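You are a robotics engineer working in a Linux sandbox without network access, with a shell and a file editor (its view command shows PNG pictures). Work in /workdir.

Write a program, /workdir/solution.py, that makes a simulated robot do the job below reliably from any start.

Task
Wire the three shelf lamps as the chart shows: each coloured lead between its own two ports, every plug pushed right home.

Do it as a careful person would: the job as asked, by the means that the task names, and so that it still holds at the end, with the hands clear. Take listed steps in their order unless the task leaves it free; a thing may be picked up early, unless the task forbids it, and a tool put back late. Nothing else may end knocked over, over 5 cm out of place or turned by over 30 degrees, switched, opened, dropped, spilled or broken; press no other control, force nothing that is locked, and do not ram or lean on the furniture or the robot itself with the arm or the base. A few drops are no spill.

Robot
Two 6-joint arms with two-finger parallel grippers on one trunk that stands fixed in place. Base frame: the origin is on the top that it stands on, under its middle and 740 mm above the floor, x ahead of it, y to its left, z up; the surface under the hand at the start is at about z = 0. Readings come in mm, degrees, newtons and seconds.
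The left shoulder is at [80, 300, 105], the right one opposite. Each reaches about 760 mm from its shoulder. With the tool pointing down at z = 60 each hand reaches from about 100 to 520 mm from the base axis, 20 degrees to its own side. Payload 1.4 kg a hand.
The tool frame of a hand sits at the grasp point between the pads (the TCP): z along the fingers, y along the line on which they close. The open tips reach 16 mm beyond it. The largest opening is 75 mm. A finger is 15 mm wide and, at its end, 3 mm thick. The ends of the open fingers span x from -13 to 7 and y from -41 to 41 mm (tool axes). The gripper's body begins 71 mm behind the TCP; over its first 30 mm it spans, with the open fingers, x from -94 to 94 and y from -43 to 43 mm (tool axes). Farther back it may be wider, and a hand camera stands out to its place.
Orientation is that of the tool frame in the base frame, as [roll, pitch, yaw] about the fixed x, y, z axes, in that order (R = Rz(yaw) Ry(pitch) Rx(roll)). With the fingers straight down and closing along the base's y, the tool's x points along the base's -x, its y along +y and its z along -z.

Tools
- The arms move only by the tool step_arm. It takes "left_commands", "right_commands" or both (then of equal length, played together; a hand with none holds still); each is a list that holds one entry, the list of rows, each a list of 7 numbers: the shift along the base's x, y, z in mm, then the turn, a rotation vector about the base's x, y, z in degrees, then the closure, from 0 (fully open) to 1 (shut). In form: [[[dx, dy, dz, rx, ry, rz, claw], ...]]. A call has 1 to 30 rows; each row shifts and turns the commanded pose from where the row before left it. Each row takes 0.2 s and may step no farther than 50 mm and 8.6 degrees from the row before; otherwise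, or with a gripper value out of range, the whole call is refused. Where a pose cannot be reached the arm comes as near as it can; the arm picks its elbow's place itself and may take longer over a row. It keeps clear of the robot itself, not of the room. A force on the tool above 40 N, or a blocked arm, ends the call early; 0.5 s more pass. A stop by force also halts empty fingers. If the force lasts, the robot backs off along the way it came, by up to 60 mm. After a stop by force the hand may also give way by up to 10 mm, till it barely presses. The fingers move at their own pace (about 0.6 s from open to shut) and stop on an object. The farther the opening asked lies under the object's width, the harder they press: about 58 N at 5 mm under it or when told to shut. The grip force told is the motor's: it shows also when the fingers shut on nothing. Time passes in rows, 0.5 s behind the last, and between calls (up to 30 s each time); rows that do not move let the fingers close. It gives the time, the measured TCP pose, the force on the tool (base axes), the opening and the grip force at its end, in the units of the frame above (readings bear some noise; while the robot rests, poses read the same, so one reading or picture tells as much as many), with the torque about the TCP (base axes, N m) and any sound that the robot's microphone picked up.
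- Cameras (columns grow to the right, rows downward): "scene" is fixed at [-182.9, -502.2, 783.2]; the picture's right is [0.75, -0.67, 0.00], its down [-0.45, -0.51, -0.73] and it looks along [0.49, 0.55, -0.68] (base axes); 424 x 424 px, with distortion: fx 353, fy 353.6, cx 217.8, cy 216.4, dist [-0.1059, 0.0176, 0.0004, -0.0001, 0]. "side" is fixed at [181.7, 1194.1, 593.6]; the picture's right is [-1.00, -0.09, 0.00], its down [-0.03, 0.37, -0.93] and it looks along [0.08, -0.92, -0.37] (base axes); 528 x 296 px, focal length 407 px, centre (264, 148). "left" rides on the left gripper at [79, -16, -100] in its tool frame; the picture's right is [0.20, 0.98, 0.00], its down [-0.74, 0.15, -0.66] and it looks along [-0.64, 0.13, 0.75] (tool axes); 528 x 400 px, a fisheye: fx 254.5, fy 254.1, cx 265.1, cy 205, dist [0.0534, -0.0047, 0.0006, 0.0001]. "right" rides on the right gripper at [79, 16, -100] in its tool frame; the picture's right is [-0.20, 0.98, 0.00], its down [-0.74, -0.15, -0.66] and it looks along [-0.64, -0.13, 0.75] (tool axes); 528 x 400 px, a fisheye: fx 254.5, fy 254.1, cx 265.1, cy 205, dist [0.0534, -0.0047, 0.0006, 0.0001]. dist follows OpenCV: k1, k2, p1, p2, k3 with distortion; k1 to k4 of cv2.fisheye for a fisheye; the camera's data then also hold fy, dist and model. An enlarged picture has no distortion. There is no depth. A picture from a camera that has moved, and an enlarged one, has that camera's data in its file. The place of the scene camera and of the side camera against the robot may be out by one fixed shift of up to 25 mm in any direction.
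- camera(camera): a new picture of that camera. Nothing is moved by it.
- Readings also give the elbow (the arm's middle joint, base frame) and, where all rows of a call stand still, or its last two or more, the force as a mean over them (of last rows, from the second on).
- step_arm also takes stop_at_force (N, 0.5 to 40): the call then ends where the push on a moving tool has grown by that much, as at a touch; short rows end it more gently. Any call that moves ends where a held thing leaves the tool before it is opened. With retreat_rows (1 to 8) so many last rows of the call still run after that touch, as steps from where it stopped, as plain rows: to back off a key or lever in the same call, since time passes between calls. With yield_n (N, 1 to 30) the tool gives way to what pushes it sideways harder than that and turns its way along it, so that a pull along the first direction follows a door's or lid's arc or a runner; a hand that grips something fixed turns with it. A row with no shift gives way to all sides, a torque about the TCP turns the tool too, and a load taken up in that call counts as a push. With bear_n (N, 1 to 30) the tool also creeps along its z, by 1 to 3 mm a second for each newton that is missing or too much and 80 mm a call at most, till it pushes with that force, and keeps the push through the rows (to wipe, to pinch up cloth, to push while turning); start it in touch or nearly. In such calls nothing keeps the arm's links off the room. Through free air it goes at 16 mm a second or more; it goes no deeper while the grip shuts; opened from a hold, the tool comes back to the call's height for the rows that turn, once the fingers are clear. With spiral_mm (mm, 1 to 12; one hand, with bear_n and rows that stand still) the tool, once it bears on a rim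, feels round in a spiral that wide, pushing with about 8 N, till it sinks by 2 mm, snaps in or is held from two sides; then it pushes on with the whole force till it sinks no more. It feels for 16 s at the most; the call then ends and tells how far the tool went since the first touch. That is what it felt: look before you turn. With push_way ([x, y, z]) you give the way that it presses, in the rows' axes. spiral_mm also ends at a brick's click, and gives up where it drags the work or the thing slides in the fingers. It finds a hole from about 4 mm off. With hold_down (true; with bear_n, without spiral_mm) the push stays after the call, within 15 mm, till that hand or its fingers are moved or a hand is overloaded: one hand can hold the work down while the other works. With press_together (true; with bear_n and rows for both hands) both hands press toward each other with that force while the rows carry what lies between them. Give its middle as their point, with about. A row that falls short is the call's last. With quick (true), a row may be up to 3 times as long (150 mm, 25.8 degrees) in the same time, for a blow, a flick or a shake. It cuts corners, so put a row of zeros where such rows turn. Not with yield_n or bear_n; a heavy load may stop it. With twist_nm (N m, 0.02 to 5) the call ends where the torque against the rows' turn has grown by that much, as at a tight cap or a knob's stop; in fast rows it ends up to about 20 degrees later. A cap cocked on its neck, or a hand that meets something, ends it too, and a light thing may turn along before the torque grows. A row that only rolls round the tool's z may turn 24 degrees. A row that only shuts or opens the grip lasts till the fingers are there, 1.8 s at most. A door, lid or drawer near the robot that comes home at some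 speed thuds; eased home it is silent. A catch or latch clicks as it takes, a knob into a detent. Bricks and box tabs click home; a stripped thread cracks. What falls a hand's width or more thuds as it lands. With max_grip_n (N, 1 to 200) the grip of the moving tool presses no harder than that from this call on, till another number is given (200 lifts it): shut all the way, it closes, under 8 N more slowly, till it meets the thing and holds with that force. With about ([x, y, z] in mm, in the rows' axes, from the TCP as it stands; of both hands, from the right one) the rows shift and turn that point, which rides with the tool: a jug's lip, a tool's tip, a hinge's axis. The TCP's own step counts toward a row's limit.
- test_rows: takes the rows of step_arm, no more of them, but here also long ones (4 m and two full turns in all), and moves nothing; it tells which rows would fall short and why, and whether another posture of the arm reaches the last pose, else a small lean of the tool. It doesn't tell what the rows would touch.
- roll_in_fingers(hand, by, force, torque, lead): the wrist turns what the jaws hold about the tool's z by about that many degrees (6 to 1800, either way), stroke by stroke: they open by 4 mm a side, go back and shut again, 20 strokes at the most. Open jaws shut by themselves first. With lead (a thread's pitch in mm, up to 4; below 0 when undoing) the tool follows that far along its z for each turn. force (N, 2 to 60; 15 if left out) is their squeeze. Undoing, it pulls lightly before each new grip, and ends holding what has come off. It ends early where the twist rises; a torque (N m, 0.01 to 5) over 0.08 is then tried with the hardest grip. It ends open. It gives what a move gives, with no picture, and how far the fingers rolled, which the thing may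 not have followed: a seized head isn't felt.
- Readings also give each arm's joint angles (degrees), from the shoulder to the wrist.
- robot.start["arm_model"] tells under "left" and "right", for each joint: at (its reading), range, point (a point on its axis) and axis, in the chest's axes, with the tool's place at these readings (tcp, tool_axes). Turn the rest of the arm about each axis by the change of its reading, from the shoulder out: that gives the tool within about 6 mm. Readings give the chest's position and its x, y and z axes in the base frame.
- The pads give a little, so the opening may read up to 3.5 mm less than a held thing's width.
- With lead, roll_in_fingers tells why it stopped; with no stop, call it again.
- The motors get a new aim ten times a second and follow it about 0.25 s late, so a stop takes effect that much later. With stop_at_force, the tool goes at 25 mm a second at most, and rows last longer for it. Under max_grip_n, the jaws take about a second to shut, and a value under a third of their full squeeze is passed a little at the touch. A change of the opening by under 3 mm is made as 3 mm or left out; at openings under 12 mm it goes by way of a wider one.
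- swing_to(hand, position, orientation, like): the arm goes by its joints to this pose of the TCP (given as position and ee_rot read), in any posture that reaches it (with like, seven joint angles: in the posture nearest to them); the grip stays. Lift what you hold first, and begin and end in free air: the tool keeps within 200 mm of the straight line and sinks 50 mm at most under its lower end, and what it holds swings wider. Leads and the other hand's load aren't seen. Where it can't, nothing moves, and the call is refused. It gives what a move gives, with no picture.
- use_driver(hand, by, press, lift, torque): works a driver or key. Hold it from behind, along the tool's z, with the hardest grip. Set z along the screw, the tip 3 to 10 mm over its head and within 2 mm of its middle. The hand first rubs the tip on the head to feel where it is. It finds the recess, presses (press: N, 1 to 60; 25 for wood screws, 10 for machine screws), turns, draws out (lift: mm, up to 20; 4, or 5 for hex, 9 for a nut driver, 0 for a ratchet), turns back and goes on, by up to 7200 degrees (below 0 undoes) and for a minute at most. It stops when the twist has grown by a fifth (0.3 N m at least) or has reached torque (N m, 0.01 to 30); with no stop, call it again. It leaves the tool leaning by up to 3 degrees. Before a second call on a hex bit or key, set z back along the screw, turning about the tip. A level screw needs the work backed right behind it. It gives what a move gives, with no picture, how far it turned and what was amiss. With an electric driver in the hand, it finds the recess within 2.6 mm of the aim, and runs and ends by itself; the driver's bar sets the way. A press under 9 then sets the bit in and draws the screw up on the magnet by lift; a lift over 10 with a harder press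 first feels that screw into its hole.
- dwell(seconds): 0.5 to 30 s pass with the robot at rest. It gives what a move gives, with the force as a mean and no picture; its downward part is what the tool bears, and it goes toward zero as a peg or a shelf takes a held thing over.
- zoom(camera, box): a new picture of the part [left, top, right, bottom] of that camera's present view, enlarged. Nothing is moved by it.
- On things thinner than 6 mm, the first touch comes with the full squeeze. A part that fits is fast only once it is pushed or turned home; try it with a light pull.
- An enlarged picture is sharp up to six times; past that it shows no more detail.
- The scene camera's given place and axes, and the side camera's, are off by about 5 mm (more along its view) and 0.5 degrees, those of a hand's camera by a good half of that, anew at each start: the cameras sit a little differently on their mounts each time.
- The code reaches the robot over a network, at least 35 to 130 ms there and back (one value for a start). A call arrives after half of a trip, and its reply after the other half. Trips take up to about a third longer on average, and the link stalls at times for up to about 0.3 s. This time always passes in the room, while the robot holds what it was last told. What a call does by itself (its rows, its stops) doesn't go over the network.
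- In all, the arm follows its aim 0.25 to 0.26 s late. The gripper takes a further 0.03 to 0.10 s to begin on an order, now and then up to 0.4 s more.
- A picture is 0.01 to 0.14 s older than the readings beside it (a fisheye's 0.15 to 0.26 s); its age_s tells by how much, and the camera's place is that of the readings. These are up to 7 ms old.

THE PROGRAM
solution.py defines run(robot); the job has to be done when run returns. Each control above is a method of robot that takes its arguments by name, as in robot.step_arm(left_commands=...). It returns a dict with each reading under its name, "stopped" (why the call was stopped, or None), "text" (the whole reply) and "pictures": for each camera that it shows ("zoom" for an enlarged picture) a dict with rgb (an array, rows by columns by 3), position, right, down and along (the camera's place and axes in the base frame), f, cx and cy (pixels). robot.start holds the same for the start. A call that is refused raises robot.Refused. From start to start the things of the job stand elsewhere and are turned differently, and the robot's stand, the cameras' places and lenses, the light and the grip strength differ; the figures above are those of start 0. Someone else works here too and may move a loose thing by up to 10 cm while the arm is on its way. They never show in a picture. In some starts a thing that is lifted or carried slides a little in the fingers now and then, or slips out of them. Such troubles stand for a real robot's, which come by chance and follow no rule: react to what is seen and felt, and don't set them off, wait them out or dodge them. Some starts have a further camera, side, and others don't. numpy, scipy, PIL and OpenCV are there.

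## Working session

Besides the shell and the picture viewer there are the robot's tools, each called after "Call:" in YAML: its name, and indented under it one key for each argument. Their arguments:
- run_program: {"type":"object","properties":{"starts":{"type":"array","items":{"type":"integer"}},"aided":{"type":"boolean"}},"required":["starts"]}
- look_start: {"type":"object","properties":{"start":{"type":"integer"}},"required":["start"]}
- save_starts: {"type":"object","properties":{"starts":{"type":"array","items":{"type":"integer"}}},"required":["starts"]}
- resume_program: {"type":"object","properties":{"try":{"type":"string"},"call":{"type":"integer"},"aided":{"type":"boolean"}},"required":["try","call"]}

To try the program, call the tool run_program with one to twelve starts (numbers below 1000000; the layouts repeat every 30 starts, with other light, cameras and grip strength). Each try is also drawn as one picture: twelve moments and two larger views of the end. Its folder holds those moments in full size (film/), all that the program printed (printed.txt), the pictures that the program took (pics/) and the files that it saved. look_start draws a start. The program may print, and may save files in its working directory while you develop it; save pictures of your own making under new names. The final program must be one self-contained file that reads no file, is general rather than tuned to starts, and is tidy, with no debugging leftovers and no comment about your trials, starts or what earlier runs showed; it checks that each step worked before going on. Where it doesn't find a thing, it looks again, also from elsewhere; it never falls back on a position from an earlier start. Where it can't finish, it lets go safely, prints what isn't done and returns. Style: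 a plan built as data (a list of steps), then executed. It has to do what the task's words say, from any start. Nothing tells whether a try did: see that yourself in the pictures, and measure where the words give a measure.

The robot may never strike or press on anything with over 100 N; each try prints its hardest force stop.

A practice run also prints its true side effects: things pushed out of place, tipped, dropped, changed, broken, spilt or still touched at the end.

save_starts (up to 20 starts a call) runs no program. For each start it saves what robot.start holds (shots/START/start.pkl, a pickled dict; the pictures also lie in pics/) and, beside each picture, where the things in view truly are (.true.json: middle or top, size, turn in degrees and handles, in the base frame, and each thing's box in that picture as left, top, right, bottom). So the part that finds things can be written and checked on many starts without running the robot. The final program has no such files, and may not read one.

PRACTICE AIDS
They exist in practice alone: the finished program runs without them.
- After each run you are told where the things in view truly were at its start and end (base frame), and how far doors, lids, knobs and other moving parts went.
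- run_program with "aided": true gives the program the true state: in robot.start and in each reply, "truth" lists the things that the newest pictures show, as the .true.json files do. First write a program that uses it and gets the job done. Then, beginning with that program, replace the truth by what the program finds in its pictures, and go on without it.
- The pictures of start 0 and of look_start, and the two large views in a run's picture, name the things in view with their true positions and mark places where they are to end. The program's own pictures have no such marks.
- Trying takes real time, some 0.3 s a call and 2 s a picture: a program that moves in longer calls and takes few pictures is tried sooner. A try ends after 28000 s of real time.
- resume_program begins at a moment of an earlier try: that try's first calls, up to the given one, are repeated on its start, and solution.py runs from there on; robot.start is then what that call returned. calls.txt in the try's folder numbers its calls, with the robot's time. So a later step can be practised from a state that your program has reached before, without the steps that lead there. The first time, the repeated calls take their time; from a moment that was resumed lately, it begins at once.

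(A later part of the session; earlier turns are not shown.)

View /workdir/dev/v.png

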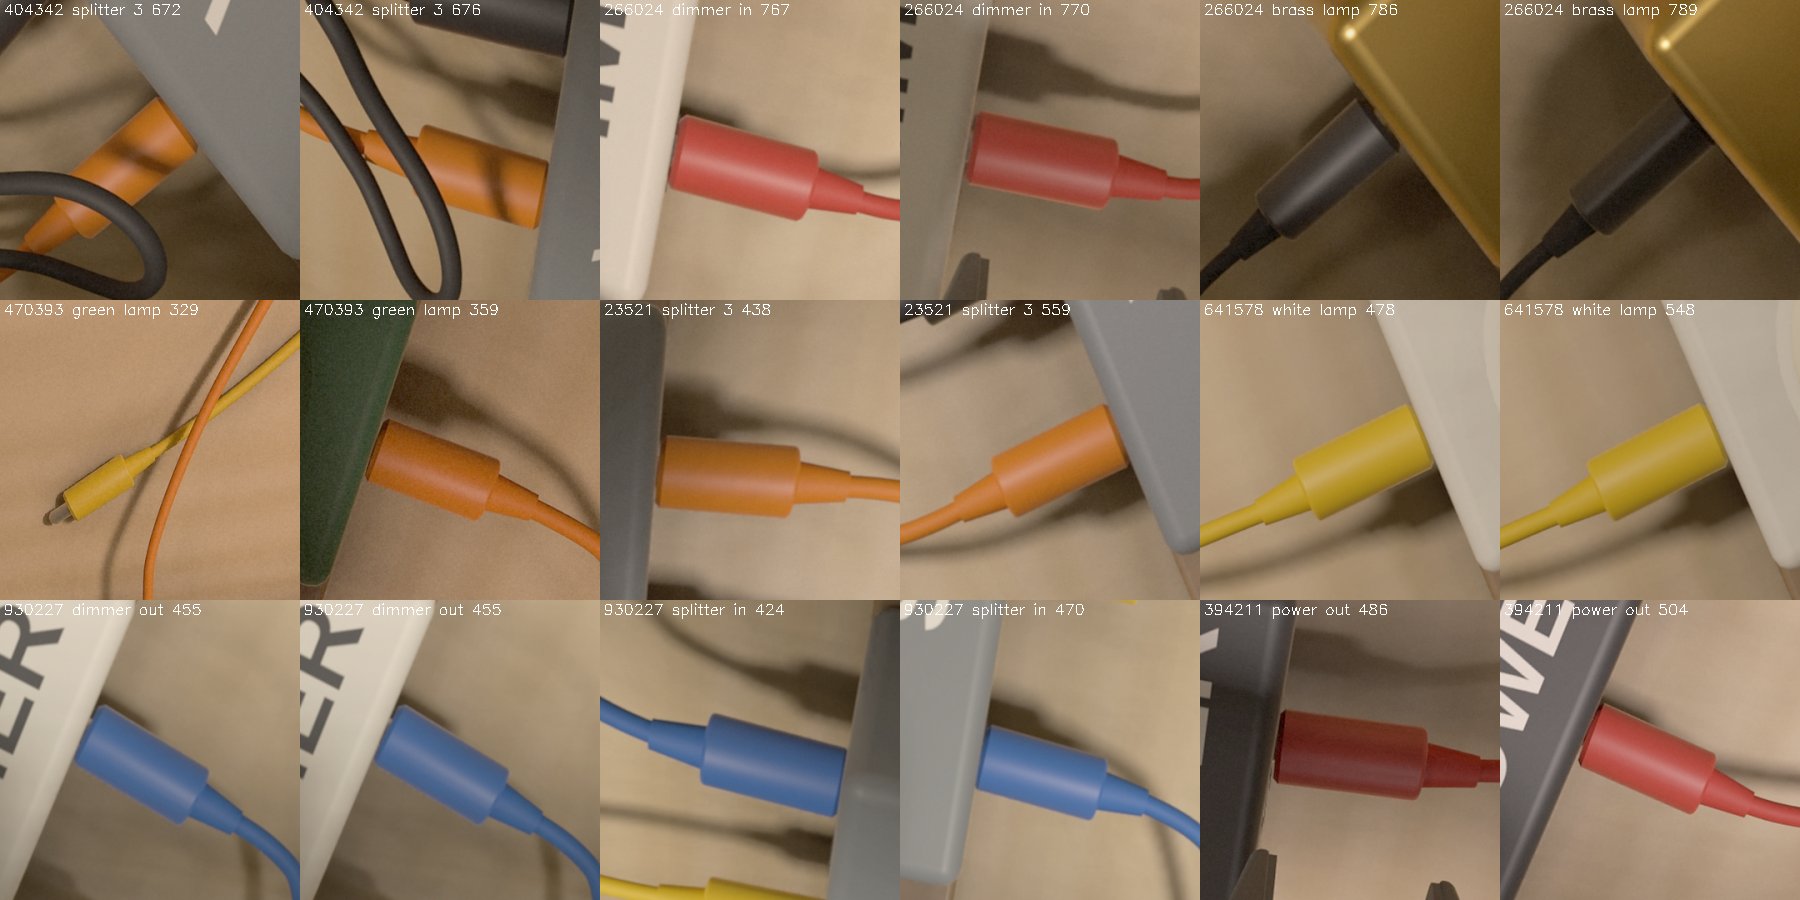

